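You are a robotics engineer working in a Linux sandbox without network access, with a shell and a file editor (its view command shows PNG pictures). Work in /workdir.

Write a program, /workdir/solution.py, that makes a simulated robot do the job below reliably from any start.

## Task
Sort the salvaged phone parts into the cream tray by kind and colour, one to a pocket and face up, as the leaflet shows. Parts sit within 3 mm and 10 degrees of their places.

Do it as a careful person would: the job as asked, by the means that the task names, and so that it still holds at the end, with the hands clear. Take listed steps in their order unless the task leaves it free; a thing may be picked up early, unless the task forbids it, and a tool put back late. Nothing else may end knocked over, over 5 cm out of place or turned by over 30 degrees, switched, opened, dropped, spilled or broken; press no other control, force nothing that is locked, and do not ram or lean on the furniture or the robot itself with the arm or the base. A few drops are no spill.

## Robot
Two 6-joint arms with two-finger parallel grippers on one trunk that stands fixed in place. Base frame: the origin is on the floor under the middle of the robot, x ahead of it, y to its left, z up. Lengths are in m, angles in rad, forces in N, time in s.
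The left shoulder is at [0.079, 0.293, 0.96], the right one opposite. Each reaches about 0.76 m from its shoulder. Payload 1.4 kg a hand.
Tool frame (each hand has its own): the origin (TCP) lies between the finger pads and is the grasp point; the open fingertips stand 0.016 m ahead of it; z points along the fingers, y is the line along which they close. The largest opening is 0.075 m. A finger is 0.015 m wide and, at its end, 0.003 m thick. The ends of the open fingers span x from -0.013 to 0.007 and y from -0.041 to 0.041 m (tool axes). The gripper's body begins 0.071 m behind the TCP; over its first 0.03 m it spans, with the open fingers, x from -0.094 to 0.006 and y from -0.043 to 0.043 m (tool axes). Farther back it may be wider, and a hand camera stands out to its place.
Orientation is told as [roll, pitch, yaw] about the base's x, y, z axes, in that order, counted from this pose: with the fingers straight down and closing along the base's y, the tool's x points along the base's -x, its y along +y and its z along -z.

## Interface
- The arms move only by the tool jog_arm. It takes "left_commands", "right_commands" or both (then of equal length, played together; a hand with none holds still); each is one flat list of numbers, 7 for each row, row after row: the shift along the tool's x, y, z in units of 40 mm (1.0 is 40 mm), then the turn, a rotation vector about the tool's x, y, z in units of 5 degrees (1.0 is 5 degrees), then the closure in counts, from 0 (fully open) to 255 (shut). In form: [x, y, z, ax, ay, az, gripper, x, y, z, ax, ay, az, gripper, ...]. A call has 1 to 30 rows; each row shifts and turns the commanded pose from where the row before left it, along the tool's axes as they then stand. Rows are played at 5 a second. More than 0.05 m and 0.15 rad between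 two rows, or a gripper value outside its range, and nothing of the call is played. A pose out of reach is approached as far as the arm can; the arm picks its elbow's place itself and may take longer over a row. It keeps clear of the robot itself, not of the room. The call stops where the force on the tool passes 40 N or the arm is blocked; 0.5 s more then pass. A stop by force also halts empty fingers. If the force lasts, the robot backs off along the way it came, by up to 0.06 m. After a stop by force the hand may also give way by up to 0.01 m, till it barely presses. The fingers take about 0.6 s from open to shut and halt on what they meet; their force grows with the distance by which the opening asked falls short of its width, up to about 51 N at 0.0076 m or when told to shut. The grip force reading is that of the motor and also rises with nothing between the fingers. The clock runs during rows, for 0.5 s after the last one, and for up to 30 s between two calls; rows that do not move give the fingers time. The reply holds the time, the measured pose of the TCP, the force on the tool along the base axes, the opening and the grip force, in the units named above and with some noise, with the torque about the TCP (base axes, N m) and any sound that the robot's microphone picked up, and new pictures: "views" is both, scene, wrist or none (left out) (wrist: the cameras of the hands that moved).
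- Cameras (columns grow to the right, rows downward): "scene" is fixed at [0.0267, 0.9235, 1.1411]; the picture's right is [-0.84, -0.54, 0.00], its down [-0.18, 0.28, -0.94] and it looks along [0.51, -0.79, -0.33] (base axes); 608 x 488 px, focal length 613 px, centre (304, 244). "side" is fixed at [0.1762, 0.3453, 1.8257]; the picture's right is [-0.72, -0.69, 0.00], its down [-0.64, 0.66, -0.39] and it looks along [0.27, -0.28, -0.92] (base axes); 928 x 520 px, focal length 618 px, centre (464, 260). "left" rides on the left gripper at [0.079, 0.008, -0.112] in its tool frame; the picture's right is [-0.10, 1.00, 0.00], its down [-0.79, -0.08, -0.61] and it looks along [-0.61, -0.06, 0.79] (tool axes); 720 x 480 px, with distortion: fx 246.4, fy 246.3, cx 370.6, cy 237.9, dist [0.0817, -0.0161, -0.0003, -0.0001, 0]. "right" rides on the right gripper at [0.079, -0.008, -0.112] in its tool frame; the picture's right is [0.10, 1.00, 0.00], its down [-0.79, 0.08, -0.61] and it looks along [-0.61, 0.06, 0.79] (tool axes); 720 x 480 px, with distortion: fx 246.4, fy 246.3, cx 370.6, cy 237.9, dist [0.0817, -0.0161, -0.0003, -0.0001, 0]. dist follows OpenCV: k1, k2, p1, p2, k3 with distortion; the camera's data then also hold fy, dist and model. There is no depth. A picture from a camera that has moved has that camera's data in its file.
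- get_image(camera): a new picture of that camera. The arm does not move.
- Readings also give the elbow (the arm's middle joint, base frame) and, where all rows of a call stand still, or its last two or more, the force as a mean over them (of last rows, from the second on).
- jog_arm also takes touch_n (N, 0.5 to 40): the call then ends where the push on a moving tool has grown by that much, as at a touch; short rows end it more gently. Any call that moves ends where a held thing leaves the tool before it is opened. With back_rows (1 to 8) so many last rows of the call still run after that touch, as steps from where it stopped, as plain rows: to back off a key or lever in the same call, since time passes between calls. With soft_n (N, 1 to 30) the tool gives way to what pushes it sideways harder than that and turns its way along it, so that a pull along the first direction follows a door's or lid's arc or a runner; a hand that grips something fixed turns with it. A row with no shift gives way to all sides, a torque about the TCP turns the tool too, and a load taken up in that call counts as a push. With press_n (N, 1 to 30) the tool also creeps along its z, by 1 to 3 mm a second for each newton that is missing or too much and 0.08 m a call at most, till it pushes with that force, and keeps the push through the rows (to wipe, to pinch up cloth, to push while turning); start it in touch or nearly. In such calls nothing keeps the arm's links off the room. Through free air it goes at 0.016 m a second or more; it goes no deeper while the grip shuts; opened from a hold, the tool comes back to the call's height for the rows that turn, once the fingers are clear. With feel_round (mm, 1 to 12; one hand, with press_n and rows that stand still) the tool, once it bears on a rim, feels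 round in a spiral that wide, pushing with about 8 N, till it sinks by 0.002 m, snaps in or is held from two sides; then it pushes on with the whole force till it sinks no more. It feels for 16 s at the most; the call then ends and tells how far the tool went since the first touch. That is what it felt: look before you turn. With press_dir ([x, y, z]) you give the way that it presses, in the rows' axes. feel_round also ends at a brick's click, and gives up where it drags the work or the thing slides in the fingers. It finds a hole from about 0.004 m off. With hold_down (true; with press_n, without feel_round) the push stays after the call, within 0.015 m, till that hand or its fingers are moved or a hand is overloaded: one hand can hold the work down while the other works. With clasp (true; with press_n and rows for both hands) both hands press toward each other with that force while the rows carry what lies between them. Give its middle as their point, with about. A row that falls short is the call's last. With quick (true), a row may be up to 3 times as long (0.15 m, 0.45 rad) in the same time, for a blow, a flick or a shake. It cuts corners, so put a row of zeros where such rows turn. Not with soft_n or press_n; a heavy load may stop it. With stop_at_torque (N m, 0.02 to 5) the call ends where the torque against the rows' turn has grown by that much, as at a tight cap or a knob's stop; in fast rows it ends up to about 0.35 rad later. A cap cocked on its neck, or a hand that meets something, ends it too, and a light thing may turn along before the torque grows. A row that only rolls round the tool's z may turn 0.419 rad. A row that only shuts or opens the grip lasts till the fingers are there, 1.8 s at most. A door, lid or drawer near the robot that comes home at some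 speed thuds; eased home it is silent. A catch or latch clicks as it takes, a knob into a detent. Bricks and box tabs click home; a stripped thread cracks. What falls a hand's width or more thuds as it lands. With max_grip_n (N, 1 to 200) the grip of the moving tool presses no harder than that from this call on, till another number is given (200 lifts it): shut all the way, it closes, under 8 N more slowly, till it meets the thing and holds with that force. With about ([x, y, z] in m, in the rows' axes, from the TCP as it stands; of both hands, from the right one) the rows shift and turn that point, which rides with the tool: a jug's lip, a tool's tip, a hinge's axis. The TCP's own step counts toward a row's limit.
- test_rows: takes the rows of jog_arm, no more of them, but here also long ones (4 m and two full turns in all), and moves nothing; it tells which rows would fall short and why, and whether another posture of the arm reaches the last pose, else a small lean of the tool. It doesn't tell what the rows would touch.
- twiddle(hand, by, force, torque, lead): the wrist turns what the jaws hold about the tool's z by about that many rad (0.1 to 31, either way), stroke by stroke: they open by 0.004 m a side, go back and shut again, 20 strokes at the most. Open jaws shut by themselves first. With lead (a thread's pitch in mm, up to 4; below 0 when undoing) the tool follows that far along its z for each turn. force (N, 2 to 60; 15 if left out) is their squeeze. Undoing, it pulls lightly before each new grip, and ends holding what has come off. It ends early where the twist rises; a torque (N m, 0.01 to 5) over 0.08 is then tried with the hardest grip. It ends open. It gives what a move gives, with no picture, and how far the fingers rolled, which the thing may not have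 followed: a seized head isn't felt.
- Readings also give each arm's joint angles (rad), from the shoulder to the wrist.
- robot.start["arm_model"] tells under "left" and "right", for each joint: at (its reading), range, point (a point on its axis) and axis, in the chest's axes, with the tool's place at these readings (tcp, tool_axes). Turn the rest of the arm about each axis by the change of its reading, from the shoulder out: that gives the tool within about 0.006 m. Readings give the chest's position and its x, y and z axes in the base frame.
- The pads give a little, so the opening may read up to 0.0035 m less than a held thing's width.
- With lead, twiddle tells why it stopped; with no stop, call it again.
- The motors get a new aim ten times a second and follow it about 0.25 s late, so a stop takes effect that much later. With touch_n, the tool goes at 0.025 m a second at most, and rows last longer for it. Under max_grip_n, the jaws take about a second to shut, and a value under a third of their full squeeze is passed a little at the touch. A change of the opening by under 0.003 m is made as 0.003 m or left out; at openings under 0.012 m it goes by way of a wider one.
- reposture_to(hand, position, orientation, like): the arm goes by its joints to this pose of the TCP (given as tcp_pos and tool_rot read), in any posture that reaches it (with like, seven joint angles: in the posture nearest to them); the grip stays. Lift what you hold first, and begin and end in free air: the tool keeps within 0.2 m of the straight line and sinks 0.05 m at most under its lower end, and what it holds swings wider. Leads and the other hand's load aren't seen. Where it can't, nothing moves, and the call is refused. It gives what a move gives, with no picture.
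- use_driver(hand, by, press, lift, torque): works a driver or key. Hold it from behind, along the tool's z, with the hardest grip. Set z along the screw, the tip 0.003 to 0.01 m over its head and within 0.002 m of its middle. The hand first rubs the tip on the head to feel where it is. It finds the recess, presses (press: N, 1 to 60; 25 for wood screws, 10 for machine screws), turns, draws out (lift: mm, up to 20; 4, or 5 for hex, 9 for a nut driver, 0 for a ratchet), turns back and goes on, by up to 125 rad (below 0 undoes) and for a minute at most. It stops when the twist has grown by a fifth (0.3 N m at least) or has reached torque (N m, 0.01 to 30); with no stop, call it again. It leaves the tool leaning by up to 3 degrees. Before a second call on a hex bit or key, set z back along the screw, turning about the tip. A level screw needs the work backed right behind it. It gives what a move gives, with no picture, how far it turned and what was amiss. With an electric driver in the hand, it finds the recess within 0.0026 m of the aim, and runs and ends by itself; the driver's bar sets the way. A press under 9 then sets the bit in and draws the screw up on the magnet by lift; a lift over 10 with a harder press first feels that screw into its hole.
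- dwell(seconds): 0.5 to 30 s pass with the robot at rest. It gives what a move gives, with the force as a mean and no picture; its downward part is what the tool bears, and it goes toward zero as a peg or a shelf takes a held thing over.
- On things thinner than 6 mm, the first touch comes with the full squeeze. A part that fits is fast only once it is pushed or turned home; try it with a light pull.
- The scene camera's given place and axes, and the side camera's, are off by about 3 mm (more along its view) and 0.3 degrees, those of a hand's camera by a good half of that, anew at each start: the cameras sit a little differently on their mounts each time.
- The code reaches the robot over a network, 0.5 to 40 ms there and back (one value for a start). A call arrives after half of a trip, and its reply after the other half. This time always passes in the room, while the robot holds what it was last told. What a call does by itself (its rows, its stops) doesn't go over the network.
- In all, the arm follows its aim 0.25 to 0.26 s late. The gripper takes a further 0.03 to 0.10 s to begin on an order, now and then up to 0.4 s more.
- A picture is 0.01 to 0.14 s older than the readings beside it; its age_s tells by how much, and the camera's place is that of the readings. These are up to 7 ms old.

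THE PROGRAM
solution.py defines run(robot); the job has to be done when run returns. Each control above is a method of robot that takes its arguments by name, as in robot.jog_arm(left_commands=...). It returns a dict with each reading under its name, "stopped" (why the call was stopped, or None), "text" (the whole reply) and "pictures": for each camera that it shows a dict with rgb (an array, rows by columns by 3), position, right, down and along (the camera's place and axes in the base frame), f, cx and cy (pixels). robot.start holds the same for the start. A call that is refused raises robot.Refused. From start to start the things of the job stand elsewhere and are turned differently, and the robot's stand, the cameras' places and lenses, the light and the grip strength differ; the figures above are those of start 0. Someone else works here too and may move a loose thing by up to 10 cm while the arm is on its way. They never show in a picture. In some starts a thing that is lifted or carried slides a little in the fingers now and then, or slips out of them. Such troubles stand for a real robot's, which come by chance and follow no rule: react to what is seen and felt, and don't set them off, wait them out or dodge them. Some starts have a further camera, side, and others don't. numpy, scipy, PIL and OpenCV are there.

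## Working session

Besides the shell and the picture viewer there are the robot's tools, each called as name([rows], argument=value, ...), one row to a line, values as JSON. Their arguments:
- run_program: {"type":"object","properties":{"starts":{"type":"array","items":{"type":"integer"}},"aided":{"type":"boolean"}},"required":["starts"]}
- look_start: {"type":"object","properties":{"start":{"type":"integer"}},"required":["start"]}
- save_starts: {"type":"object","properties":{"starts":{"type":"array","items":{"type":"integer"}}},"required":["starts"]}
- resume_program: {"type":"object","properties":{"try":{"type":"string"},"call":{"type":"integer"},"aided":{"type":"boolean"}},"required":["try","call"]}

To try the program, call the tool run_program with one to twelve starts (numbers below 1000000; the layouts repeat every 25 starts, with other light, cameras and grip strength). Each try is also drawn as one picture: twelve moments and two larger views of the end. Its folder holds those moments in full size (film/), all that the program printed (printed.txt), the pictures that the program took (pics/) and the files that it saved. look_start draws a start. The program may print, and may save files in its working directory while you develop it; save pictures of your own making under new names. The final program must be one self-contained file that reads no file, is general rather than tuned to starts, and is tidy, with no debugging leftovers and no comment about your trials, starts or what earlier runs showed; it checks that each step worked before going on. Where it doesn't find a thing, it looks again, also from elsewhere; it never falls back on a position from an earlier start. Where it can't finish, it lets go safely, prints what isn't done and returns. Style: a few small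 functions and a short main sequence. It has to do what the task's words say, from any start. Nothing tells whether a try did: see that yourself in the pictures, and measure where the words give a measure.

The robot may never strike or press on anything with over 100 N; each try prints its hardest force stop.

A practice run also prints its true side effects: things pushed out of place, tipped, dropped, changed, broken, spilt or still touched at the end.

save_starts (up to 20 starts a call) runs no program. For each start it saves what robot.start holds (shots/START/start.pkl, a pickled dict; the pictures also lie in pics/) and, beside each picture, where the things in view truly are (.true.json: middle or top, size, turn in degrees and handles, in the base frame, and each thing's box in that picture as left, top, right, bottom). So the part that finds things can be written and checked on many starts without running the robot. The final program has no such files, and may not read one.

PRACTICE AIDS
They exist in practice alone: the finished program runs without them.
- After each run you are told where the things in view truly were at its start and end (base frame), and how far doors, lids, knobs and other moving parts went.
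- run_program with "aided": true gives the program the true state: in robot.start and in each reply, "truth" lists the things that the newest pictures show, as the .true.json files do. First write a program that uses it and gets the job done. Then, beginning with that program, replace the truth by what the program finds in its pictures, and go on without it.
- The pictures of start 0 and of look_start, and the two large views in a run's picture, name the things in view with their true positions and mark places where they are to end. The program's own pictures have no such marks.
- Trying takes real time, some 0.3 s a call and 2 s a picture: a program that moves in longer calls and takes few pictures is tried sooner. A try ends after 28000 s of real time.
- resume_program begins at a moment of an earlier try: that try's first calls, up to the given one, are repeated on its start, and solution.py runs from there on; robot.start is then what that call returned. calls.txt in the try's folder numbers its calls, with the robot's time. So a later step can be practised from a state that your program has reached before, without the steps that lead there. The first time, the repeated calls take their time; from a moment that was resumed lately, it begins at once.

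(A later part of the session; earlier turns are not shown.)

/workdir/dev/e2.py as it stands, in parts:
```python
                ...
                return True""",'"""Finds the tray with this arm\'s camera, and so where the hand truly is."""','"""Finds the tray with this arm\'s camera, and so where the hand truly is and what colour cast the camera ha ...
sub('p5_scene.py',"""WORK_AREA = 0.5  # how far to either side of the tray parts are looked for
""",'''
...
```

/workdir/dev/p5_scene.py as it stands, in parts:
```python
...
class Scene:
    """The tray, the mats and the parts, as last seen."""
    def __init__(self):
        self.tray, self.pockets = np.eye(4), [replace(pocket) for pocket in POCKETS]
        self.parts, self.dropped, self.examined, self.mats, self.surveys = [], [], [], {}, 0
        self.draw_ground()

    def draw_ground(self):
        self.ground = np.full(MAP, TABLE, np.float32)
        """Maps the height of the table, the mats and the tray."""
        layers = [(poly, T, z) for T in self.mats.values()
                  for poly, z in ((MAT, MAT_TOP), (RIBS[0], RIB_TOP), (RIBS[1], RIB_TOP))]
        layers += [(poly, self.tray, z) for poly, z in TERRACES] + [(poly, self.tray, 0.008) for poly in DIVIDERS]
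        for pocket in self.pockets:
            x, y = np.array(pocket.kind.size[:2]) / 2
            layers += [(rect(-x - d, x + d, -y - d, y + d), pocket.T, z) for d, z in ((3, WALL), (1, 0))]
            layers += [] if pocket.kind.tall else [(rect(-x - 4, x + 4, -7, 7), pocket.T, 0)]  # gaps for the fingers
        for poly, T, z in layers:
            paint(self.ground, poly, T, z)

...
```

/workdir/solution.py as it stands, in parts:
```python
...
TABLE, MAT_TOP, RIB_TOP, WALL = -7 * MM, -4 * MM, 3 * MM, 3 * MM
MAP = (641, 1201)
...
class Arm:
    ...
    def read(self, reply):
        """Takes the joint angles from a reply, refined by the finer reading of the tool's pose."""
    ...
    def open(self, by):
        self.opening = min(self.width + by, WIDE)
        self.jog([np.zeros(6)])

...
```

```bash
cd /workdir/dev; sed -n 220,450p p7_moves.py; cat log.py
```

```text
    """Lowers the open fingers on both sides of a part, with a last look on the way."""
    arm = grip.arm
    for close in (False, True):
        if close and unit(apply(arm.T, CAMERA) - part.T[:3, 3]) @ part.T[:3, 2] > 0.45:
            track(part, observe(arm, scene), scene, 0.002)
        error = part.T[2, 3] - scene.height(part.T[:3, 3])
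        if abs(error) < 0.004 and part.T[2, 2] > 0.997 and not scene.in_tray(part.T):
            part.T, arm.fix = raised(part.T, -error), raised(arm.fix, -error)
        _, H, lift, _ = grip.around(part.T, scene.heights(part), [room])
        above, within = (0.003 * (lift > 0), 0.0003 + room / 4) if close else (0.01, 0.003)
        need(arm.settle(raised(H, lift + above), within, 0.001 + above / 5), 'the hand did not settle')
    for _ in range(3 * (lift > 0)):
        arm.go(raised(H, lift - 0.002 * (not part.kind.tall)), tries=1)
        if arm.miss(H)[2] + lift > -0.001:
            break


def pick(scene, part, grip):
    """Lifts a part and gives its pose in the hand."""
    arm = grip.arm
    _, H, _, room = grip.around(part.T, scene.heights(part), scene.rooms(part.T))
    arm.opening = grip.span + 2 * room
    find_under_hand(scene, part, grip, H)
    need(part in scene.loose() or scene.was_examined(part), 'it is in its pocket after all')
    straddle(scene, part, grip, room)
    held = squared(inv(arm.T) @ part.T)
    arm.shut()
    need(holding(grip), 'the fingers missed it')
    part.trust, part.perched = 0, False
    if scene.under_rim(part):
        need(arm.go(pose(scene.way_out(part)) @ raised(arm.T, 0.002)), 'it slipped')
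    need(rise(arm), 'it slipped')
    return held


def hemmed_in(scene, part, grip):
    """Whether a module lies so close to higher things that the fingers can't get down beside it."""
    if not part.kind.tall or not scene.way_out(part).any():
        return False
    return grip.around(part.T, scene.heights(part), scene.rooms(part.T))[0] > HEMMED_IN


def draw_out(scene, part, grip):
    """Draws a module that the fingers can't get round toward open ground, their shut tips resting lightly on it."""
    arm, shift = grip.arm, scene.way_out(part)
    arm.opening = grip.width + 0.01
    find_under_hand(scene, part, grip, grip.on(part.T))
    H = pose(-shift / 6) @ raised(grip.on(part.T), (part.kind.size[2] - part.kind.tips[0]) * MM)
    arm.shut()
    need(arm.settle(raised(H, 0.004), 0.001, 0.002), 'the hand did not settle')
    for share in np.arange(0, 3.1, 0.5):
        if gap(arm.T, H) < norm(shift):
            arm.go(pose(share * shift) @ raised(H, -0.0025), tries=1)
    rise(arm)
    arm.open(grip.width + 0.01)
    part.T = pose(shift / 2) @ part.T
    need(track(part, observe(arm, scene), scene, 0.004, 0.008), 'it is not where it was drawn')


def bring_over(scene, part, grip, goal):
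    """Carries the held part over its goal, and gives a picture that shows the goal is still there."""
    arm, exact = grip.arm, goal in scene.pockets
    for higher in (0, 0.02, 0.04):
        H = raised(hovering(grip.on(goal.T)), higher)
        need(travel(arm, H) and holding(grip), 'it did not get there')
        view = observe(arm, scene)
        if not exact:
            need(any(gap(T, goal.T) < MM for T in free_rests(scene.heights(part))), 'its place has been taken')
        if not exact or view.tray is not None and gap(grip.on(goal.T), H) < 0.01:
            return view
    raise Failed('the tray is not seen')


def lower(scene, part, grip, held, goal, R):
    """Brings the held part as low over its goal as the fingers can, with the hand's axes at R."""
    arm, exact, settled = grip.arm, goal in scene.pockets, True
    for attempt in range(6):
        above, within = 0.005 * (attempt == 0), 0.0009 + 0.0001 * attempt if exact else 0.005
        H = pose(goal.T[:3, 3] - R @ held[:3, 3], R)
        heights = np.maximum(scene.heights(part), WALL if exact else TABLE)
        lowest = apply(H @ held, np.c_[part.outline() * MM, np.zeros(24)])[:, 2].min() - goal.T[2, 3]
        H = raised(H, max(0.0025 - grip.headroom(heights, H, 0.004), 0.002 - lowest))
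        if norm(arm.miss(H)[:2]) < within and abs(arm.miss(H)[2]) < (0.002 if exact else 0.003):
            return
        need(settled, 'the hand did not settle')
        settled = arm.settle(raised(H, above), 0.6 * within + above / 5, 0.0012 + above / 5)
        need(holding(grip), 'it slipped')
        if exact:
            observe(arm, scene)
    raise Failed('the hand did not settle')


def place(scene, part, grip, held, goal):
    """Sets the held part down at its goal, allowing for how it sits in the hand, and looks how it lies."""
    arm = grip.arm
    held = in_hand(part, grip, bring_over(scene, part, grip, goal), held)
    R = levelling(arm, grip.on(goal.T), held)
    if R[:, 2] @ arm.T[:3, 2] < 0.995:
        need(travel(arm, pose(goal.T[:3, 3] - R @ held[:3, 3], R)), 'it did not get there')
    lower(scene, part, grip, held, goal, R)
    let_go(scene, part, arm, held)
    need(track(part, observe(arm, scene), scene, 0.004), 'it is not where it was put')


def let_go(scene, part, arm, held):
    part.T = flattened(arm.T @ held, scene.height((arm.T @ held)[:3, 3]))
    arm.open(0.007)
    rise(arm)


def put_down(scene, part, grip):
    """Lets go of what the hand holds as low as it can, at a free place if it can get to one."""
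    arm, heights = grip.arm, scene.heights(part)
    poses = [grip.on(T @ level([0, 0, 0], yaw)) for T in free_rests(heights) for yaw in np.radians(range(0, 360, 30))]
    H = min(poses, default=arm.T,
            key=lambda H: arm.strain(hovering(H)) - 200 * grip.headroom(heights, H, 0.003) + 2 * gap(H, np.eye(4)))
    if arm.strain(hovering(H)) < np.inf and travel(arm, H):
        observe(arm, scene)
    arm.settle(raised(arm.T, 0.003 - grip.headroom(heights, arm.T, 0.003)), 0.005, 0.002)
    let_go(scene, part, arm, inv(grip.on(np.eye(4))))


def give_up(scene, part, grip):
    """Frees the hand after a mishap, and notes its pose so that the next try goes another way."""
    arm = grip.arm
    arm.mishaps.append(arm.T)
    if arm.opening == 0:
        arm.shut()
        if part.trust == 0 and arm.width > 0.005:
            put_down(scene, part, grip)
        else:
            part.T = flattened(arm.T @ pose(TIP))
            arm.open(0.007)


# ---------------------------------------------------------------- the job

def carry(arms, scene, part, pocket):
    """Takes a part one move toward its pocket, or aside. After a mishap it lets go and finds out where things are."""
    check_face(arms, scene, part)
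    first, last, goal = plan(arms, scene, part, pocket if part.T[2, 2] > 0.95 and not part.perched else None)
    origin = part.T
    try:
        need(first, 'no grip reaches it')
        take_turn(arms, first.arm)
        if hemmed_in(scene, part, first):
            draw_out(scene, part, first)
        elif part.kind.tumbled and goal is pocket:
            pick(scene, part, first)
            put_down(scene, part, last)
            find_again(arms, scene, part)
        else:
            place(scene, part, last, pick(scene, part, first), goal)
    except Failed as trouble:
        print(f'Trouble with a {part}: {trouble}.')
        if first:
            give_up(scene, part, last)
        find_again(arms, scene, part)
    if not pocket and gap(part.T, origin) > 0.01:
        examine(arms, scene, origin)


def find_again(arms, scene, part):
    """Looks for a part where it was last, and failing that on the whole table."""
    if part in scene.loose():
        scene.parts.remove(part)
        scene.dropped.append(part)
        missing = scene.missing(part)
        examine(arms, scene, part.T)
        if scene.missing(part) >= max(missing, 1):
            search_table(arms, scene)


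def fill(arms, scene, pocket):
    """Gets a part into this pocket, clearing the way for it and searching the table once if need be."""
    part, searched = None, False
    for _ in range(10):
        if scene.filling(pocket):
            return
        if part not in scene.loose():
            alike = [part for part in scene.loose() if part.like(pocket)]
            part = min(alike, key=lambda part: gap(part.T, pocket.T) - 20 * min(part.trust, 0.33), default=None)
        if part and part.trust <= SURE:
            examine(arms, scene, part.T)
        elif other := scene.in_the_way(part, pocket) if part else pocket.kind is not MODULE and scene.cover():
            carry(arms, scene, other, None)
        elif part:
            on_another = part.touches(pocket, 0) and scene.missing(part) and scene.was_dropped(part)
            carry(arms, scene, part, None if on_another else pocket)
        elif not searched:
            search_table(arms, scene)
            searched = True


def get_bearings(arms, scene):
    """Has each arm find the tray and look over its half of the table. False if the tray is not found."""
    for arm in arms:
        take_turn(arms, arm)
        if not calibrate(arm):
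            return False
        survey(arm, scene)
    scene.surveys += 1
    return True


def sort_parts(arms, scene):
    """Fills the pockets and checks them, again if need be. Gives the names of the parts that are still wanting."""
    for _ in range(5):
        for pocket in scene.pockets:
            fill(arms, scene, pocket)
        check_tray(arms, scene)
        wanting = [str(pocket) for pocket in scene.pockets if not scene.filling(pocket)]
        if not wanting:
            break
    return wanting


def run(robot):
    scene, arms = Scene(), [Arm(robot, side) for side in ('left', 'right')]
    if not get_bearings(arms, scene):
        print('Not done: the tray was not found, so no part was sorted.')
    elif wanting := sort_parts(arms, scene):
        print(f'Not done: no {", ".join(wanting)} in its pocket.')
    else:
        print('All parts are in their pockets.')
    for arm in arms:
        park(arm)


# ================================================================ development wrapper
import pickle, sys, time
np.set_printoptions(precision=1,suppress=True,linewidth=200)
class Cut(Exception): pass
class Recorder:
    def __init__(s,robot):
        s.r=robot;s.start=robot.start;s.Refused=robot.Refused;s.log=[];s.views=[];s.notes=open('notes.txt','w');s.scenes=[];s.locs=[];s.hands=[]
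    def __getattr__(s,name):
        def call(**k):
            if len(s.log)>2200: raise Cut()
            o=getattr(s.r,name)(**k)
            s.log.append((name,k,{**o,'pictures':{c:{a:b for a,b in p.items() if a!='rgb'} for c,p in o.get('pictures',{}).items()}}))
            if o.get("stopped"): note('   STOPPED',str(o['stopped'])[:150])
            elif 'sound' in o['text'] or 'heard' in o['text']: note('   SOUND',[l for l in o['text'].split('\n') if 'sound' in l or 'heard' in l])
            return o
        return call
    def save(s):
        pickle.dump((s.start,s.log),open('log.pkl','wb'))
        pickle.dump([(i,a.side,a.mount,w,v.T,getattr(v,'share',0),n) for i,a,w,v,n in s.views],open('views.pkl','wb'));pickle.dump({a.side:a.balance for i,a,w,v,n in s.views},open('wb.pkl','wb'))
        pickle.dump((s.locs,s.hands),open('locs.pkl','wb'));pickle.dump(s.scenes,open('scenes.pkl','wb'));s.notes.close()
REC=None
def note(*a): print(len(REC.log),*a,file=REC.notes,flush=True)
def mm(T,O=np.eye(4)): return diff(T,O)*1e3
def wrap(owner,name):
    def deco(f):
        g=globals() if owner is None else None
        old=g[name] if g else getattr(owner,name)
        new=lambda *a,**k:f(old,*a,**k)
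        g.__setitem__(name,new) if g else setattr(owner,name,new)
    return deco
class Light: pass
def kn(k): return 'side' if k is ON_ITS_SIDE else 'down' if k is MODULE_BACK else k.name+'_back'*k.tumbled
@wrap(Arm,'look')
def _(old,a):
    r=REC
    for k,e in enumerate(r.views[:-30]):
        if isinstance(e[3],View): l=Light();l.T=e[3].T;l.share=getattr(e[3],'share',0);r.views[k]=(*e[:3],l,e[4])
    v=old(a);v.i=len(r.log)-1;v.share=None
    r.views.append((v.i,a,a.width,v,sys._getframe(3).f_code.co_name));return v
@wrap(Arm,'sight')
def _(old,a,v,L):
    o=old(a,v,L);v.share=o[1] and round(float(o[1]),2);v.jump='' if o[0] is None else mm(o[0],a.reckoned(v))[:3];return o
@wrap(Scene,'move_tray')
def _(old,s,T):
    note('TRAY MOVED',mm(T));old(s,T)
@wrap(None,'refind_tray')
def _(old,*a):
    t=time.time();o=old(*a);note('   refind',o is not None,'share',a[0].share,round(time.time()-t,1),'s view',a[0].i);return o
@wrap(None,'observe')
def _(old,a,s):
    v=old(a,s)
    if sys._getframe(2).f_code.co_name in ('place','bring_over','lower'): note('   obs',v.share,v.jump)
    return v
@wrap(Arm,'settle')
def _(old,a,T,*p,**k):
    n=len(REC.log);o=old(a,T,*p,**k);note('   settle',o,len(REC.log)-n,-a.miss(T)*1e3);return o
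@wrap(Arm,'go')
def _(old,a,T,*p,**k):
    o=old(a,T,*p,**k)
    if sys._getframe(2).f_code.co_name=='draw_out': note('   DRAW go',-a.miss(T)[:3]*1e3,apply(a.T,TIP)*1e3,REC.log[-1][2][a.side+'_wrist_force'])
    if not o: note('   go failed',a.joints(T) is None,-a.miss(T)*1e3)
    return o
@wrap(Arm,'shut')
def _(old,a):
    old(a);note('   shut',round(a.width*1e3,1),'tip',apply(a.T,TIP)*1e3)
@wrap(None,'locate')
def _(old,part,v,*p):
    kind,T=part.kind,part.T;S,s=old(part,v,*p)
    if sys._getframe(3).f_code.co_name=='notice': return S,s
    REC.locs.append((v.i,kn(kind),part.colour,T,p[1],S,s));note('   locate',kn(kind),colour_of(kind,S,v),'share',round(s,2),'moved',mm(S,T)[[0,1,2,5]],'z',round(S[2,3]*1e3,1),'tilt',round(np.degrees(np.arccos(min(1,S[2,2]))),1),'| loc',v.share,v.jump,'view',v.i);return S,s
_fit=fit
@wrap(None,'fit')
def _(old,*a):
    global FITS
    FITS=FITS[-4:]+[old(*a)];return FITS[-1]
FITS=[]
@wrap(None,'in_hand')
def _(old,part,g,v,guess):
    REC.hands.append((v.i,kn(part.kind),part.colour,guess))
    try: return old(part,g,v,guess)
    finally: note('   in hand',mm(FITS[-2][0],guess),round(FITS[-2][1],2),'wide',mm(FITS[-1][0],guess)[[0,2,4]],round(FITS[-1][1],2),'view',v.i)
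@wrap(None,'plan')
def _(old,arms,scene,part,goal):
    t=time.time();o=a,b,end=old(arms,scene,part,goal)
    note('PLAN',kn(part.kind) if part.kind.tumbled else part,mm(part.T),round(part.trust,2),a and (a.arm.side,round(np.degrees(a.lean)),a.quarter,b.quarter,a.skew),'to',end is not None and mm(end.T)[[0,1,5]],'s',round(time.time()-t,1))
    REC.scenes.append((len(REC.log),dict(scene.mats),scene.tray,[(kn(p.kind),p.colour,p.T,p.trust) for p in scene.parts]));return o
@wrap(None,'let_go')
def _(old,scene,part,arm,held):
    T=arm.T@held;g=min(scene.pockets,key=lambda p:gap(p.T,T))
    if scene.in_tray(T): note('   RELEASE',part,mm(T,g.T),'tip z',round(apply(arm.T,TIP)[2]*1e3,1))
    old(scene,part,arm,held)
@wrap(None,'place')
def _(old,scene,part,grip,held,goal):
    old(scene,part,grip,held,goal);note('   LIES',part,mm(part.T,goal.T),scene.in_tray(goal.T) and ('seated' if part not in scene.loose() else 'NOT SEATED'))
@wrap(None,'need')
def _(old,c,t):
    if not c: note('FAILED',t)
    old(c,t)
@wrap(None,'survey')
def _(old,arm,scene):
    note('SURVEY',arm.side);old(arm,scene)
    note('   mats',{k:mm(T)[[0,1,5]] for k,T in scene.mats.items()})
    for p in scene.loose():
        if p.T[1,3]*arm.sign>-.03 and p.trust>.15: note('   seen',kn(p.kind) if p.kind.tumbled else p,mm(p.T),round(p.trust,2))
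@wrap(None,'examine')
def _(old,arms,scene,T):
    note('EXAMINE',mm(T)[:3]);V=old(arms,scene,T)
    for p in scene.parts:
        if gap(p.T,T)<.04 or gap(p.T,T)<.12 and p.trust>SURE and p in scene.loose(): note('   there',kn(p.kind) if p.kind.tumbled else p,mm(p.T),round(p.trust,2),p not in scene.loose())
    return V
@wrap(None,'shows_recess')
def _(old,v,h):
    o=old(v,h);note('   RECESS',h,o,unit(apply(inv(h.T),v.T[:3,3]))*100,'view',v.i);return o
@wrap(None,'sits_well')
def _(old,scene,k,V):
    o=old(scene,k,V);f=max(FITS,key=lambda f:f[1])
    note('   sits',k,'WELL' if o else 'BADLY',mm(f[0],k.T),round(f[1],2))
    return o
@wrap(None,'check_tray')
def _(old,arms,scene):
    note('CHECK');old(arms,scene)
    for k in scene.pockets:
        p=min(scene.parts,key=lambda p:gap(p.T,k.T));note('   FINAL',k,p,mm(p.T,k.T),round(p.trust,2),p.fills(k))
    note('   base',[(a.side,a.base*1e3,a.errors[0]*1e3) for a in arms])
@wrap(None,'run')
def _(old,robot):
    global REC
    REC=Recorder(robot);t=time.time()
    try: old(REC)
    except Cut: print('CUT')
    finally: note('END',round(time.time()-t),'s');REC.save()
@wrap(None,'draw_out')
def _(old,scene,part,grip):
    T=part.T;note('DRAW',mm(T)[:3],scene.way_out(part)*1e3);old(scene,part,grip);note('   DRAWN',mm(part.T,T))
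```

```bash
cd /workdir/dev; python - <<'E'
s=open('p5_scene.py').read()
a='''        self.ground = np.full(MAP, TABLE, np.float32)
        """Maps the height of the table, the mats and the tray."""
'''
b='''        """Maps the height of the table, the mats and the tray."""
        self.ground = np.full(MAP, TABLE, np.float32)
'''
assert a in s; s=s.replace(a,b)
a='''    """The tray, the mats and the parts, as last seen."""
    def'''
assert a in s; s=s.replace(a,a.replace('\n    def','\n\n    def'))
open('p5_scene.py','w').write(s)
E
mkdir -p bak/v18; cp p[0-9]_*.py log.py bak/v18/
cat p[0-9]_*.py > ../solution.py; python -m py_compile ../solution.py; wc ../solution.py
python - <<'E'
import ast
t=ast.parse(open('/workdir/solution.py').read())
# stray string statements that are not docstrings
for n in ast.walk(t):
    if hasattr(n,'body') and isinstance(n.body,list):
        for i,b in enumerate(n.body):
            if i and isinstance(b,ast.Expr) and isinstance(b.value,ast.Constant): print('stray',b.lineno)
E
grep -n "open(\|pickle\|print(" ../solution.py; awk 'length>120' ../solution.py | wc -l
```

```text
 1664 11351 82150 ../solution.py
855:    def open(self, by):
1492:    arm.open(grip.width + 0.01)
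1544:    arm.open(0.007)
1570:            arm.open(0.007)
1592:        print(f'Trouble with a {part}: {trouble}.')
1658:        print('Not done: the tray was not found, so no part was sorted.')
1660:        print(f'Not done: no {", ".join(wanting)} in its pocket.')
1662:        print('All parts are in their pockets.')
0
```

run_program(starts=[157,158,159,160,161,162,163,164,165,166,167,168])

```text
start 157: the program ran to its end; ended at 1544 s after 829 calls; force stops 0; side effects: none; picture: runs/046_start157/film.png
truly, at the start (base frame, m): charge port board middle [0.541, -0.246, 0.732], turned 85.0 degrees; charge port board middle [0.605, -0.238, 0.732], turned -100.0 degrees; charge port board middle [0.531, 0.472, 0.732], turned 99.0 degrees; charge port board middle [0.594, 0.47, 0.732], turned 99.0 degrees; charge port board middle [0.533, 0.38, 0.732], turned -86.0 degrees; charge port board middle [0.408, 0.475, 0.732], turned -98.0 degrees; dual sim holder middle [0.467, -0.161, 0.731], turned -85.0 degrees; dual sim holder middle [0.534, -0.154, 0.731], turned 98.0 degrees; dual sim holder middle [0.48, -0.254, 0.731], turned 94.0 degrees; dual sim holder middle [0.35, 0.476, 0.731], turned -112.0 degrees; dual sim holder middle [0.596, -0.146, 0.731], turned -94.0 degrees; dual sim holder middle [0.589, 0.378, 0.731], turned 73.0 degrees; camera bezel middle [0.35, -0.176, 0.731], turned -101.0 degrees; camera module middle [0.642, 0.491, 0.724], turned -105.0 degrees; camera bezel middle [0.357, -0.268, 0.731], turned -71.0 degrees; camera module middle [0.627, -0.049, 0.724], turned 23.0 degrees
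truly, at the end (base frame, m): charge port board middle [0.526, 0.209, 0.729], turned -90.0 degrees; charge port board middle [0.567, 0.21, 0.729], turned -91.0 degrees; charge port board middle [0.528, 0.109, 0.729], turned -90.0 degrees; charge port board middle [0.567, 0.109, 0.729], turned -91.0 degrees; charge port board middle [0.567, 0.009, 0.729], turned -91.0 degrees; charge port board middle [0.528, 0.009, 0.729], turned -91.0 degrees; dual sim holder middle [0.472, 0.045, 0.728], turned -91.0 degrees; dual sim holder middle [0.472, -0.015, 0.728], turned -89.0 degrees; dual sim holder middle [0.437, 0.044, 0.728], turned -90.0 degrees; dual sim holder middle [0.437, -0.015, 0.728], turned -89.0 degrees; dual sim holder middle [0.401, 0.044, 0.728], turned -90.0 degrees; dual sim holder middle [0.401, -0.015, 0.728], turned -90.0 degrees; camera bezel middle [0.41, 0.152, 0.728], turned -92.0 degrees; camera module middle [0.41, 0.207, 0.731], turned -88.0 degrees; camera bezel middle [0.411, 0.107, 0.728], turned 1.0 degrees; camera module middle [0.461, 0.206, 0.731], turned 92.0 degrees
Trouble with a green board: it did not get there.
Trouble with a purple holder: the fingers missed it.
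Trouble with a purple holder: the fingers missed it.
Trouble with a module: it is not there.
All parts are in their pockets.

start 158: the program ran to its end; ended at 1492 s after 775 calls; force stops 0; side effects: none; picture: runs/046_start158/film.png
truly, at the start (base frame, m): charge port board middle [0.55, -0.395, 0.732], turned 83.0 degrees; charge port board middle [0.615, -0.39, 0.732], turned -102.0 degrees; charge port board middle [0.523, 0.302, 0.732], turned 100.0 degrees; charge port board middle [0.586, 0.301, 0.732], turned 100.0 degrees; charge port board middle [0.527, 0.21, 0.732], turned -85.0 degrees; charge port board middle [0.4, 0.302, 0.732], turned -97.0 degrees; dual sim holder middle [0.48, -0.308, 0.731], turned -87.0 degrees; dual sim holder middle [0.547, -0.303, 0.731], turned 95.0 degrees; dual sim holder middle [0.489, -0.401, 0.731], turned 92.0 degrees; dual sim holder middle [0.342, 0.303, 0.731], turned -111.0 degrees; dual sim holder middle [0.61, -0.298, 0.731], turned -96.0 degrees; dual sim holder middle [0.583, 0.209, 0.731], turned 74.0 degrees; camera bezel middle [0.363, -0.317, 0.731], turned -104.0 degrees; camera module middle [0.66, 0.223, 0.724], turned 132.0 degrees; camera bezel middle [0.365, -0.409, 0.731], turned -73.0 degrees; camera module middle [0.65, -0.174, 0.724], turned -100.0 degrees
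truly, at the end (base frame, m): charge port board middle [0.527, 0.06, 0.729], turned -90.0 degrees; charge port board middle [0.566, 0.059, 0.729], turned -89.0 degrees; charge port board middle [0.526, -0.041, 0.729], turned -90.0 degrees; charge port board middle [0.565, -0.04, 0.729], turned -91.0 degrees; charge port board middle [0.565, -0.141, 0.729], turned -89.0 degrees; charge port board middle [0.527, -0.141, 0.729], turned -90.0 degrees; dual sim holder middle [0.472, -0.106, 0.728], turned -91.0 degrees; dual sim holder middle [0.472, -0.165, 0.728], turned -91.0 degrees; dual sim holder middle [0.436, -0.106, 0.728], turned -91.0 degrees; dual sim holder middle [0.437, -0.165, 0.728], turned -91.0 degrees; dual sim holder middle [0.402, -0.105, 0.728], turned -90.0 degrees; dual sim holder middle [0.402, -0.164, 0.728], turned -90.0 degrees; camera bezel middle [0.412, 0.002, 0.728], turned -89.0 degrees; camera module middle [0.461, 0.095, 0.731], turned 0.0 degrees; camera bezel middle [0.41, -0.043, 0.728], turned -89.0 degrees; camera module middle [0.461, 0.057, 0.731], turned 89.0 degrees
Trouble with a blue board: it is not there.
Trouble with a bezel: it did not get there.
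Trouble with a module: the fingers missed it.
Trouble with a module: it did not get there.
All parts are in their pockets.

start 159: the program ran to its end; ended at 1660 s after 856 calls; force stops 0; side effects: none; picture: runs/046_start159/film.png
truly, at the start (base frame, m): charge port board middle [0.543, -0.336, 0.732], turned 79.0 degrees; charge port board middle [0.608, -0.336, 0.732], turned -106.0 degrees; charge port board middle [0.543, 0.4, 0.732], turned 99.0 degrees; charge port board middle [0.605, 0.398, 0.732], turned 99.0 degrees; charge port board middle [0.545, 0.308, 0.732], turned -86.0 degrees; charge port board middle [0.42, 0.403, 0.732], turned -98.0 degrees; dual sim holder middle [0.479, -0.244, 0.731], turned -91.0 degrees; dual sim holder middle [0.547, -0.244, 0.731], turned 92.0 degrees; dual sim holder middle [0.482, -0.338, 0.731], turned 88.0 degrees; dual sim holder middle [0.361, 0.404, 0.731], turned -112.0 degrees; dual sim holder middle [0.609, -0.243, 0.731], turned -100.0 degrees; dual sim holder middle [0.601, 0.306, 0.731], turned 73.0 degrees; camera bezel middle [0.361, -0.247, 0.731], turned -107.0 degrees; camera module middle [0.587, 0.416, 0.73], turned 162.0 degrees; camera bezel middle [0.358, -0.339, 0.731], turned -77.0 degrees; camera module middle [0.357, -0.203, 0.727], turned -132.0 degrees
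truly, at the end (base frame, m): charge port board middle [0.566, 0.16, 0.729], turned -91.0 degrees; charge port board middle [0.527, 0.159, 0.729], turned -89.0 degrees; charge port board middle [0.527, 0.059, 0.729], turned -91.0 degrees; charge port board middle [0.566, 0.06, 0.729], turned -90.0 degrees; charge port board middle [0.566, -0.041, 0.729], turned -89.0 degrees; charge port board middle [0.527, -0.041, 0.729], turned -92.0 degrees; dual sim holder middle [0.472, -0.005, 0.728], turned -91.0 degrees; dual sim holder middle [0.471, -0.064, 0.728], turned -91.0 degrees; dual sim holder middle [0.437, -0.005, 0.728], turned -91.0 degrees; dual sim holder middle [0.436, -0.063, 0.728], turned -89.0 degrees; dual sim holder middle [0.402, -0.005, 0.728], turned -88.0 degrees; dual sim holder middle [0.401, -0.064, 0.728], turned -91.0 degrees; camera bezel middle [0.411, 0.103, 0.728], turned -87.0 degrees; camera module middle [0.41, 0.158, 0.731], turned -180.0 degrees; camera bezel middle [0.411, 0.057, 0.728], turned -90.0 degrees; camera module middle [0.41, 0.194, 0.731], turned 179.0 degrees
Trouble with a bezel: the hand did not settle.
Trouble with a module: the fingers missed it.
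Trouble with a module: it is in its pocket after all.
All parts are in their pockets.

start 160: the program ran to its end; ended at 1477 s after 779 calls; force stops 0; side effects: none; picture: runs/046_start160/film.png
truly, at the start (base frame, m): charge port board middle [0.565, -0.362, 0.732], turned 75.0 degrees; charge port board middle [0.63, -0.367, 0.732], turned -110.0 degrees; charge port board middle [0.569, 0.361, 0.732], turned 101.0 degrees; charge port board middle [0.632, 0.361, 0.732], turned 101.0 degrees; charge port board middle [0.574, 0.269, 0.732], turned -84.0 degrees; charge port board middle [0.446, 0.36, 0.732], turned -96.0 degrees; dual sim holder middle [0.508, -0.267, 0.731], turned -95.0 degrees; dual sim holder middle [0.575, -0.271, 0.731], turned 87.0 degrees; dual sim holder middle [0.503, -0.36, 0.731], turned 84.0 degrees; dual sim holder middle [0.388, 0.362, 0.736], turned -115.0 degrees; dual sim holder middle [0.637, -0.274, 0.731], turned -104.0 degrees; dual sim holder middle [0.63, 0.269, 0.731], turned 75.0 degrees; camera bezel middle [0.39, -0.26, 0.731], turned -111.0 degrees; camera module middle [0.343, 0.089, 0.724], turned 174.0 degrees; camera bezel middle [0.38, -0.352, 0.731], turned -81.0 degrees; camera module middle [0.673, -0.376, 0.726], turned 111.0 degrees
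truly, at the end (base frame, m): charge port board middle [0.617, 0.11, 0.729], turned -89.0 degrees; charge port board middle [0.577, 0.11, 0.729], turned -90.0 degrees; charge port board middle [0.577, 0.01, 0.729], turned -91.0 degrees; charge port board middle [0.616, 0.01, 0.729], turned -91.0 degrees; charge port board middle [0.616, -0.091, 0.729], turned -89.0 degrees; charge port board middle [0.577, -0.09, 0.729], turned -90.0 degrees; dual sim holder middle [0.521, -0.055, 0.728], turned -89.0 degrees; dual sim holder middle [0.523, -0.114, 0.728], turned -90.0 degrees; dual sim holder middle [0.488, -0.055, 0.728], turned -90.0 degrees; dual sim holder middle [0.487, -0.114, 0.728], turned -90.0 degrees; dual sim holder middle [0.452, -0.055, 0.728], turned -89.0 degrees; dual sim holder middle [0.452, -0.114, 0.728], turned -89.0 degrees; camera bezel middle [0.462, 0.053, 0.728], turned -91.0 degrees; camera module middle [0.513, 0.146, 0.731], turned 180.0 degrees; camera bezel middle [0.461, 0.007, 0.728], turned -90.0 degrees; camera module middle [0.46, 0.106, 0.731], turned 178.0 degrees
Trouble with a yellow holder: it is not there.
Trouble with a module: it is not there.
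All parts are in their pockets.

start 161: the program ran to its end; ended at 5164 s after 2216 calls; force stops 0; side effects: none; picture: runs/046_start161/film.png
truly, at the start (base frame, m): charge port board middle [0.502, -0.194, 0.732], turned 82.0 degrees; charge port board middle [0.567, -0.19, 0.732], turned -102.0 degrees; charge port board middle [0.545, 0.506, 0.732], turned 102.0 degrees; charge port board middle [0.608, 0.508, 0.732], turned 103.0 degrees; charge port board middle [0.552, 0.415, 0.732], turned -82.0 degrees; charge port board middle [0.422, 0.502, 0.732], turned -95.0 degrees; dual sim holder middle [0.433, -0.106, 0.731], turned -88.0 degrees; dual sim holder middle [0.5, -0.102, 0.731], turned 95.0 degrees; dual sim holder middle [0.441, -0.199, 0.731], turned 91.0 degrees; dual sim holder middle [0.364, 0.501, 0.731], turned -109.0 degrees; dual sim holder middle [0.563, -0.097, 0.731], turned -97.0 degrees; dual sim holder middle [0.608, 0.416, 0.731], turned 76.0 degrees; camera bezel middle [0.315, -0.115, 0.731], turned -104.0 degrees; camera module middle [0.283, 0.218, 0.724], turned 26.0 degrees; camera bezel middle [0.317, -0.207, 0.731], turned -74.0 degrees; camera module middle [0.289, -0.113, 0.734], turned 22.0 degrees
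truly, at the end (base frame, m): charge port board middle [0.524, 0.263, 0.729], turned -90.0 degrees; charge port board middle [0.563, 0.263, 0.729], turned -89.0 degrees; charge port board middle [0.562, 0.163, 0.729], turned -89.0 degrees; charge port board middle [0.525, 0.163, 0.729], turned -91.0 degrees; charge port board middle [0.564, 0.064, 0.729], turned -88.0 degrees; charge port board middle [0.525, 0.064, 0.729], turned -89.0 degrees; dual sim holder middle [0.47, 0.039, 0.728], turned -91.0 degrees; dual sim holder middle [0.469, 0.097, 0.728], turned -89.0 degrees; dual sim holder middle [0.435, 0.096, 0.728], turned -90.0 degrees; dual sim holder middle [0.435, 0.038, 0.728], turned -88.0 degrees; dual sim holder middle [0.399, 0.097, 0.728], turned -90.0 degrees; dual sim holder middle [0.4, 0.038, 0.728], turned -90.0 degrees; camera bezel middle [0.407, 0.205, 0.728], turned -90.0 degrees; camera module middle [0.457, 0.259, 0.731], turned 91.0 degrees; camera bezel middle [0.408, 0.159, 0.728], turned 4.0 degrees; camera module middle [0.411, 0.258, 0.734], turned 92.0 degrees
Trouble with a blue board: it did not get there.
Trouble with a blue board: it did not get there.
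Trouble with a blue board: the fingers missed it.
Trouble with a blue board: the hand did not settle.
Trouble with a green board: it did not get there.
Trouble with a green board: the fingers missed it.
Trouble with a bezel: it slipped.
Trouble with a module: it is not seen in the hand.
Trouble with a module: it is in its pocket after all.
Trouble with a module: it is not there.
Trouble with a module: it is not there.
Trouble with a module: it is not there.
Trouble with a module: it is not there.
Trouble with a module: the fingers missed it.
Trouble with a module: the fingers missed it.
Trouble with a module: the fingers missed it.
Trouble with a module: the fingers missed it.
Trouble with a module: it is not seen in the hand.
Trouble with a module: it is not where it was put.
Trouble with a module: it is not there.
Trouble with a module: the hand did not settle.
Trouble with a module: the hand did not settle.
Trouble with a module: it is not seen in the hand.
Trouble with a module: it is not seen in the hand.
Trouble with a module: the hand did not settle.
Trouble with a module: the hand did not settle.
Trouble with a module: the hand did not settle.
Trouble with a module: the hand did not settle.
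Trouble with a module: it is not where it was put.
Trouble with a module: it is not there.
Trouble with a module: it slipped.
Trouble with a module: the fingers missed it.
Not done: no module, module in its pocket.

start 162: the program ran to its end; ended at 1520 s after 825 calls; force stops 0; side effects: none; picture: runs/046_start162/film.png
truly, at the start (base frame, m): charge port board middle [0.454, -0.273, 0.732], turned 77.0 degrees; charge port board middle [0.519, -0.275, 0.732], turned -108.0 degrees; charge port board middle [0.485, 0.446, 0.732], turned 99.0 degrees; charge port board middle [0.547, 0.444, 0.732], turned 99.0 degrees; charge port board middle [0.486, 0.354, 0.732], turned -86.0 degrees; charge port board middle [0.362, 0.45, 0.732], turned -98.0 degrees; dual sim holder middle [0.393, -0.179, 0.731], turned -93.0 degrees; dual sim holder middle [0.46, -0.181, 0.731], turned 90.0 degrees; dual sim holder middle [0.392, -0.273, 0.731], turned 86.0 degrees; dual sim holder middle [0.303, 0.452, 0.731], turned -113.0 degrees; dual sim holder middle [0.523, -0.182, 0.731], turned -102.0 degrees; dual sim holder middle [0.542, 0.352, 0.731], turned 73.0 degrees; camera bezel middle [0.275, -0.178, 0.731], turned -109.0 degrees; camera module middle [0.209, 0.06, 0.724], turned -116.0 degrees; camera bezel middle [0.268, -0.27, 0.731], turned -79.0 degrees; camera module middle [0.541, -0.146, 0.727], turned 117.0 degrees
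truly, at the end (base frame, m): charge port board middle [0.477, 0.209, 0.729], turned -90.0 degrees; charge port board middle [0.516, 0.209, 0.729], turned -90.0 degrees; charge port board middle [0.478, 0.109, 0.729], turned -89.0 degrees; charge port board middle [0.516, 0.109, 0.729], turned -91.0 degrees; charge port board middle [0.515, 0.009, 0.729], turned -91.0 degrees; charge port board middle [0.478, 0.009, 0.729], turned -89.0 degrees; dual sim holder middle [0.422, 0.043, 0.728], turned -90.0 degrees; dual sim holder middle [0.422, -0.015, 0.728], turned -89.0 degrees; dual sim holder middle [0.387, 0.043, 0.728], turned -90.0 degrees; dual sim holder middle [0.387, -0.015, 0.728], turned -90.0 degrees; dual sim holder middle [0.352, 0.043, 0.728], turned -90.0 degrees; dual sim holder middle [0.352, -0.015, 0.728], turned -91.0 degrees; camera bezel middle [0.36, 0.152, 0.728], turned -2.0 degrees; camera module middle [0.411, 0.206, 0.731], turned 0.0 degrees; camera bezel middle [0.361, 0.105, 0.728], turned 91.0 degrees; camera module middle [0.36, 0.206, 0.731], turned -90.0 degrees
Trouble with a blue board: it did not get there.
Trouble with a purple holder: the fingers missed it.
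All parts are in their pockets.

start 163: the program ran to its end; ended at 1300 s after 690 calls; force stops 0; side effects: none; picture: runs/046_start163/film.png
truly, at the start (base frame, m): charge port board middle [0.564, -0.317, 0.732], turned 67.0 degrees; charge port board middle [0.628, -0.331, 0.732], turned -118.0 degrees; charge port board middle [0.563, 0.415, 0.732], turned 105.0 degrees; charge port board middle [0.625, 0.42, 0.732], turned 106.0 degrees; charge port board middle [0.575, 0.324, 0.732], turned -79.0 degrees; charge port board middle [0.44, 0.405, 0.732], turned -91.0 degrees; dual sim holder middle [0.521, -0.214, 0.731], turned -103.0 degrees; dual sim holder middle [0.587, -0.228, 0.731], turned 79.0 degrees; dual sim holder middle [0.504, -0.306, 0.731], turned 76.0 degrees; dual sim holder middle [0.382, 0.4, 0.731], turned -106.0 degrees; dual sim holder middle [0.649, -0.24, 0.731], turned -112.0 degrees; dual sim holder middle [0.63, 0.329, 0.731], turned 79.0 degrees; camera bezel middle [0.406, -0.191, 0.731], turned -120.0 degrees; camera module middle [0.505, 0.271, 0.727], turned -65.0 degrees; camera bezel middle [0.383, -0.28, 0.731], turned -89.0 degrees; camera module middle [0.553, -0.287, 0.727], turned 147.0 degrees
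truly, at the end (base frame, m): charge port board middle [0.616, 0.16, 0.729], turned -89.0 degrees; charge port board middle [0.576, 0.16, 0.729], turned -89.0 degrees; charge port board middle [0.616, 0.059, 0.729], turned -89.0 degrees; charge port board middle [0.578, 0.059, 0.729], turned -92.0 degrees; charge port board middle [0.615, -0.04, 0.729], turned -90.0 degrees; charge port board middle [0.577, -0.04, 0.729], turned -89.0 degrees; dual sim holder middle [0.522, -0.005, 0.728], turned -90.0 degrees; dual sim holder middle [0.523, -0.064, 0.728], turned -90.0 degrees; dual sim holder middle [0.487, -0.005, 0.728], turned -89.0 degrees; dual sim holder middle [0.486, -0.065, 0.728], turned -90.0 degrees; dual sim holder middle [0.452, -0.005, 0.728], turned -89.0 degrees; dual sim holder middle [0.452, -0.064, 0.728], turned -88.0 degrees; camera bezel middle [0.46, 0.103, 0.728], turned 1.0 degrees; camera module middle [0.511, 0.195, 0.731], turned -90.0 degrees; camera bezel middle [0.46, 0.057, 0.728], turned -92.0 degrees; camera module middle [0.46, 0.156, 0.731], turned -89.0 degrees
Trouble with a green board: it did not get there.
All parts are in their pockets.

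start 164: the program ran to its end; ended at 1435 s after 721 calls; force stops 0; side effects: none; picture: runs/046_start164/film.png
truly, at the start (base frame, m): charge port board middle [0.519, -0.326, 0.732], turned 77.0 degrees; charge port board middle [0.583, -0.329, 0.732], turned -108.0 degrees; charge port board middle [0.571, 0.369, 0.732], turned 102.0 degrees; charge port board middle [0.634, 0.371, 0.732], turned 103.0 degrees; charge port board middle [0.579, 0.278, 0.732], turned -82.0 degrees; charge port board middle [0.449, 0.365, 0.732], turned -94.0 degrees; dual sim holder middle [0.459, -0.232, 0.731], turned -93.0 degrees; dual sim holder middle [0.526, -0.234, 0.731], turned 89.0 degrees; dual sim holder middle [0.457, -0.329, 0.736], turned 85.0 degrees; dual sim holder middle [0.39, 0.363, 0.731], turned -109.0 degrees; dual sim holder middle [0.589, -0.236, 0.731], turned -102.0 degrees; dual sim holder middle [0.635, 0.279, 0.731], turned 77.0 degrees; camera bezel middle [0.341, -0.229, 0.731], turned -110.0 degrees; camera module middle [0.354, 0.321, 0.727], turned 96.0 degrees; camera bezel middle [0.333, -0.321, 0.731], turned -80.0 degrees; camera module middle [0.448, -0.342, 0.731], turned -13.0 degrees
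truly, at the end (base frame, m): charge port board middle [0.527, 0.11, 0.729], turned -91.0 degrees; charge port board middle [0.566, 0.11, 0.729], turned -90.0 degrees; charge port board middle [0.566, 0.009, 0.729], turned -88.0 degrees; charge port board middle [0.528, 0.009, 0.729], turned -90.0 degrees; charge port board middle [0.566, -0.09, 0.729], turned -92.0 degrees; charge port board middle [0.528, -0.09, 0.729], turned -91.0 degrees; dual sim holder middle [0.472, -0.055, 0.728], turned -93.0 degrees; dual sim holder middle [0.472, -0.114, 0.728], turned -91.0 degrees; dual sim holder middle [0.438, -0.055, 0.728], turned -90.0 degrees; dual sim holder middle [0.437, -0.114, 0.728], turned -87.0 degrees; dual sim holder middle [0.402, -0.055, 0.728], turned -90.0 degrees; dual sim holder middle [0.402, -0.114, 0.728], turned -92.0 degrees; camera bezel middle [0.41, 0.053, 0.728], turned 0.0 degrees; camera module middle [0.462, 0.107, 0.731], turned 92.0 degrees; camera bezel middle [0.412, 0.007, 0.728], turned -91.0 degrees; camera module middle [0.411, 0.107, 0.731], turned -1.0 degrees
Trouble with a green board: it is not there.
All parts are in their pockets.

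start 165: the program ran to its end; ended at 1355 s after 707 calls; force stops 0; side effects: none; picture: runs/046_start165/film.png
truly, at the start (base frame, m): charge port board middle [0.49, -0.277, 0.732], turned 79.0 degrees; charge port board middle [0.555, -0.276, 0.732], turned -105.0 degrees; charge port board middle [0.559, 0.463, 0.732], turned 101.0 degrees; charge port board middle [0.622, 0.464, 0.732], turned 102.0 degrees; charge port board middle [0.565, 0.371, 0.732], turned -83.0 degrees; charge port board middle [0.437, 0.461, 0.732], turned -95.0 degrees; dual sim holder middle [0.426, -0.186, 0.731], turned -91.0 degrees; dual sim holder middle [0.493, -0.185, 0.731], turned 92.0 degrees; dual sim holder middle [0.429, -0.279, 0.731], turned 88.0 degrees; dual sim holder middle [0.378, 0.46, 0.731], turned -110.0 degrees; dual sim holder middle [0.556, -0.183, 0.731], turned -100.0 degrees; dual sim holder middle [0.621, 0.372, 0.731], turned 75.0 degrees; camera bezel middle [0.308, -0.189, 0.731], turned -107.0 degrees; camera module middle [0.313, 0.117, 0.724], turned 73.0 degrees; camera bezel middle [0.305, -0.281, 0.731], turned -77.0 degrees; camera module middle [0.53, -0.181, 0.734], turned 49.0 degrees
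truly, at the end (base frame, m): charge port board middle [0.528, 0.21, 0.729], turned -89.0 degrees; charge port board middle [0.567, 0.21, 0.729], turned -90.0 degrees; charge port board middle [0.567, 0.11, 0.729], turned -91.0 degrees; charge port board middle [0.527, 0.11, 0.729], turned -90.0 degrees; charge port board middle [0.566, 0.01, 0.729], turned -90.0 degrees; charge port board middle [0.527, 0.009, 0.729], turned -91.0 degrees; dual sim holder middle [0.472, -0.014, 0.728], turned -91.0 degrees; dual sim holder middle [0.472, 0.045, 0.728], turned -89.0 degrees; dual sim holder middle [0.437, 0.045, 0.728], turned -92.0 degrees; dual sim holder middle [0.437, -0.014, 0.728], turned -89.0 degrees; dual sim holder middle [0.402, 0.045, 0.728], turned -92.0 degrees; dual sim holder middle [0.401, -0.014, 0.728], turned -89.0 degrees; camera bezel middle [0.411, 0.153, 0.728], turned -89.0 degrees; camera module middle [0.462, 0.208, 0.731], turned 89.0 degrees; camera bezel middle [0.411, 0.107, 0.728], turned 91.0 degrees; camera module middle [0.41, 0.208, 0.731], turned -179.0 degrees
Trouble with a blue board: it did not get there.
Trouble with a green board: it did not get there.
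Trouble with a module: it is not there.
All parts are in their pockets.

start 166: the program ran to its end; ended at 1299 s after 705 calls; force stops 0; side effects: none; picture: runs/046_start166/film.png
truly, at the start (base frame, m): charge port board middle [0.535, -0.32, 0.732], turned 78.0 degrees; charge port board middle [0.6, -0.321, 0.732], turned -107.0 degrees; charge port board middle [0.513, 0.418, 0.732], turned 98.0 degrees; charge port board middle [0.576, 0.415, 0.732], turned 98.0 degrees; charge port board middle [0.513, 0.326, 0.732], turned -87.0 degrees; charge port board middle [0.39, 0.423, 0.732], turned -99.0 degrees; dual sim holder middle [0.473, -0.228, 0.731], turned -92.0 degrees; dual sim holder middle [0.54, -0.228, 0.731], turned 91.0 degrees; dual sim holder middle [0.474, -0.321, 0.731], turned 87.0 degrees; dual sim holder middle [0.332, 0.426, 0.731], turned -114.0 degrees; dual sim holder middle [0.603, -0.228, 0.731], turned -101.0 degrees; dual sim holder middle [0.569, 0.323, 0.731], turned 72.0 degrees; camera bezel middle [0.355, -0.228, 0.731], turned -108.0 degrees; camera module middle [0.472, 0.468, 0.727], turned -55.0 degrees; camera bezel middle [0.35, -0.32, 0.731], turned -78.0 degrees; camera module middle [0.357, -0.191, 0.727], turned -137.0 degrees
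truly, at the end (base frame, m): charge port board middle [0.566, 0.16, 0.729], turned -87.0 degrees; charge port board middle [0.527, 0.16, 0.729], turned -90.0 degrees; charge port board middle [0.528, 0.06, 0.729], turned -91.0 degrees; charge port board middle [0.566, 0.06, 0.729], turned -92.0 degrees; charge port board middle [0.566, -0.041, 0.729], turned -90.0 degrees; charge port board middle [0.526, -0.041, 0.729], turned -89.0 degrees; dual sim holder middle [0.471, -0.005, 0.728], turned -90.0 degrees; dual sim holder middle [0.472, -0.065, 0.728], turned -90.0 degrees; dual sim holder middle [0.437, -0.005, 0.728], turned -90.0 degrees; dual sim holder middle [0.437, -0.064, 0.728], turned -88.0 degrees; dual sim holder middle [0.402, -0.005, 0.728], turned -90.0 degrees; dual sim holder middle [0.402, -0.065, 0.728], turned -88.0 degrees; camera bezel middle [0.411, 0.103, 0.728], turned 1.0 degrees; camera module middle [0.411, 0.194, 0.731], turned -89.0 degrees; camera bezel middle [0.411, 0.057, 0.728], turned -94.0 degrees; camera module middle [0.411, 0.157, 0.731], turned -180.0 degrees
Trouble with a blue board: its place has been taken.
Trouble with a module: the fingers missed it.
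All parts are in their pockets.

start 167: the program ran to its end; ended at 1337 s after 731 calls; force stops 0; side effects: none; picture: runs/046_start167/film.png
truly, at the start (base frame, m): charge port board middle [0.558, -0.448, 0.732], turned 71.0 degrees; charge port board middle [0.623, -0.457, 0.732], turned -114.0 degrees; charge port board middle [0.513, 0.323, 0.732], turned 98.0 degrees; charge port board middle [0.575, 0.319, 0.732], turned 98.0 degrees; charge port board middle [0.512, 0.231, 0.732], turned -87.0 degrees; charge port board middle [0.39, 0.329, 0.732], turned -99.0 degrees; dual sim holder middle [0.508, -0.348, 0.731], turned -99.0 degrees; dual sim holder middle [0.575, -0.357, 0.731], turned 83.0 degrees; dual sim holder middle [0.497, -0.441, 0.731], turned 80.0 degrees; dual sim holder middle [0.332, 0.332, 0.731], turned -114.0 degrees; dual sim holder middle [0.637, -0.365, 0.731], turned -108.0 degrees; dual sim holder middle [0.568, 0.228, 0.731], turned 72.0 degrees; camera bezel middle [0.391, -0.333, 0.731], turned -116.0 degrees; camera module middle [0.499, 0.271, 0.727], turned 68.0 degrees; camera bezel middle [0.375, -0.424, 0.731], turned -85.0 degrees; camera module middle [0.436, -0.363, 0.727], turned 79.0 degrees
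truly, at the end (base frame, m): charge port board middle [0.567, 0.06, 0.729], turned -91.0 degrees; charge port board middle [0.528, 0.06, 0.729], turned -90.0 degrees; charge port board middle [0.528, -0.04, 0.729], turned -91.0 degrees; charge port board middle [0.568, -0.04, 0.729], turned -90.0 degrees; charge port board middle [0.567, -0.14, 0.729], turned -90.0 degrees; charge port board middle [0.528, -0.14, 0.729], turned -91.0 degrees; dual sim holder middle [0.473, -0.105, 0.728], turned -88.0 degrees; dual sim holder middle [0.474, -0.164, 0.728], turned -90.0 degrees; dual sim holder middle [0.438, -0.105, 0.728], turned -89.0 degrees; dual sim holder middle [0.439, -0.164, 0.728], turned -90.0 degrees; dual sim holder middle [0.403, -0.106, 0.728], turned -88.0 degrees; dual sim holder middle [0.404, -0.164, 0.728], turned -89.0 degrees; camera bezel middle [0.413, 0.003, 0.728], turned -89.0 degrees; camera module middle [0.462, 0.057, 0.731], turned 90.0 degrees; camera bezel middle [0.413, -0.043, 0.728], turned -91.0 degrees; camera module middle [0.411, 0.056, 0.731], turned -90.0 degrees
Trouble with a red holder: it slipped.
Trouble with a purple holder: it did not get there.
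All parts are in their pockets.

start 168: the program ran to its end; ended at 1343 s after 741 calls; force stops 0; side effects: none; picture: runs/046_start168/film.png
truly, at the start (base frame, m): charge port board middle [0.571, -0.329, 0.732], turned 72.0 degrees; charge port board middle [0.636, -0.336, 0.732], turned -112.0 degrees; charge port board middle [0.469, 0.411, 0.732], turned 101.0 degrees; charge port board middle [0.532, 0.411, 0.732], turned 101.0 degrees; charge port board middle [0.474, 0.319, 0.732], turned -84.0 degrees; charge port board middle [0.346, 0.41, 0.732], turned -96.0 degrees; dual sim holder middle [0.519, -0.23, 0.731], turned -98.0 degrees; dual sim holder middle [0.586, -0.238, 0.731], turned 85.0 degrees; dual sim holder middle [0.51, -0.324, 0.731], turned 81.0 degrees; dual sim holder middle [0.288, 0.41, 0.731], turned -111.0 degrees; dual sim holder middle [0.648, -0.244, 0.731], turned -107.0 degrees; dual sim holder middle [0.53, 0.319, 0.731], turned 75.0 degrees; camera bezel middle [0.401, -0.219, 0.731], turned -114.0 degrees; camera module middle [0.302, 0.492, 0.724], turned 69.0 degrees; camera bezel middle [0.387, -0.31, 0.731], turned -84.0 degrees; camera module middle [0.579, -0.244, 0.736], turned 61.0 degrees
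truly, at the end (base frame, m): charge port board middle [0.516, 0.16, 0.729], turned -90.0 degrees; charge port board middle [0.477, 0.16, 0.729], turned -91.0 degrees; charge port board middle [0.478, 0.059, 0.729], turned -90.0 degrees; charge port board middle [0.516, 0.06, 0.729], turned -90.0 degrees; charge port board middle [0.516, -0.04, 0.729], turned -88.0 degrees; charge port board middle [0.477, -0.04, 0.729], turned -91.0 degrees; dual sim holder middle [0.423, -0.006, 0.728], turned -90.0 degrees; dual sim holder middle [0.422, -0.065, 0.728], turned -92.0 degrees; dual sim holder middle [0.387, -0.005, 0.728], turned -90.0 degrees; dual sim holder middle [0.387, -0.064, 0.728], turned -89.0 degrees; dual sim holder middle [0.351, -0.064, 0.728], turned -89.0 degrees; dual sim holder middle [0.351, -0.005, 0.728], turned -89.0 degrees; camera bezel middle [0.411, 0.057, 0.728], turned 90.0 degrees; camera module middle [0.361, 0.194, 0.731], turned 0.0 degrees; camera bezel middle [0.36, 0.057, 0.728], turned 88.0 degrees; camera module middle [0.361, 0.156, 0.731], turned -90.0 degrees
Trouble with a bezel: it slipped.
Trouble with a bezel: the fingers missed it.
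All parts are in their pockets.
```

```bash
cd /workdir/runs/046_start161; ls; ls film; ls pics | wc -l; head -5 calls.txt; tail -3 calls.txt
```

```text
calls.txt
film
film.png
pics
printed.txt
solution.py
00_0s.png
01_139s.png
02_234s.png
03_487s.png
04_963s.png
05_1317s.png
06_1797s.png
07_2217s.png
08_3032s.png
09_4137s.png
10_4624s.png
11_5164s.png
1392
1 2.8 s jog_arm
2 5.4 s jog_arm
3 5.4 s get_image
4 9.9 s jog_arm
5 9.9 s get_image
2214 5153.8 s jog_arm
2215 5153.8 s get_image
2216 5164.5 s jog_arm
```

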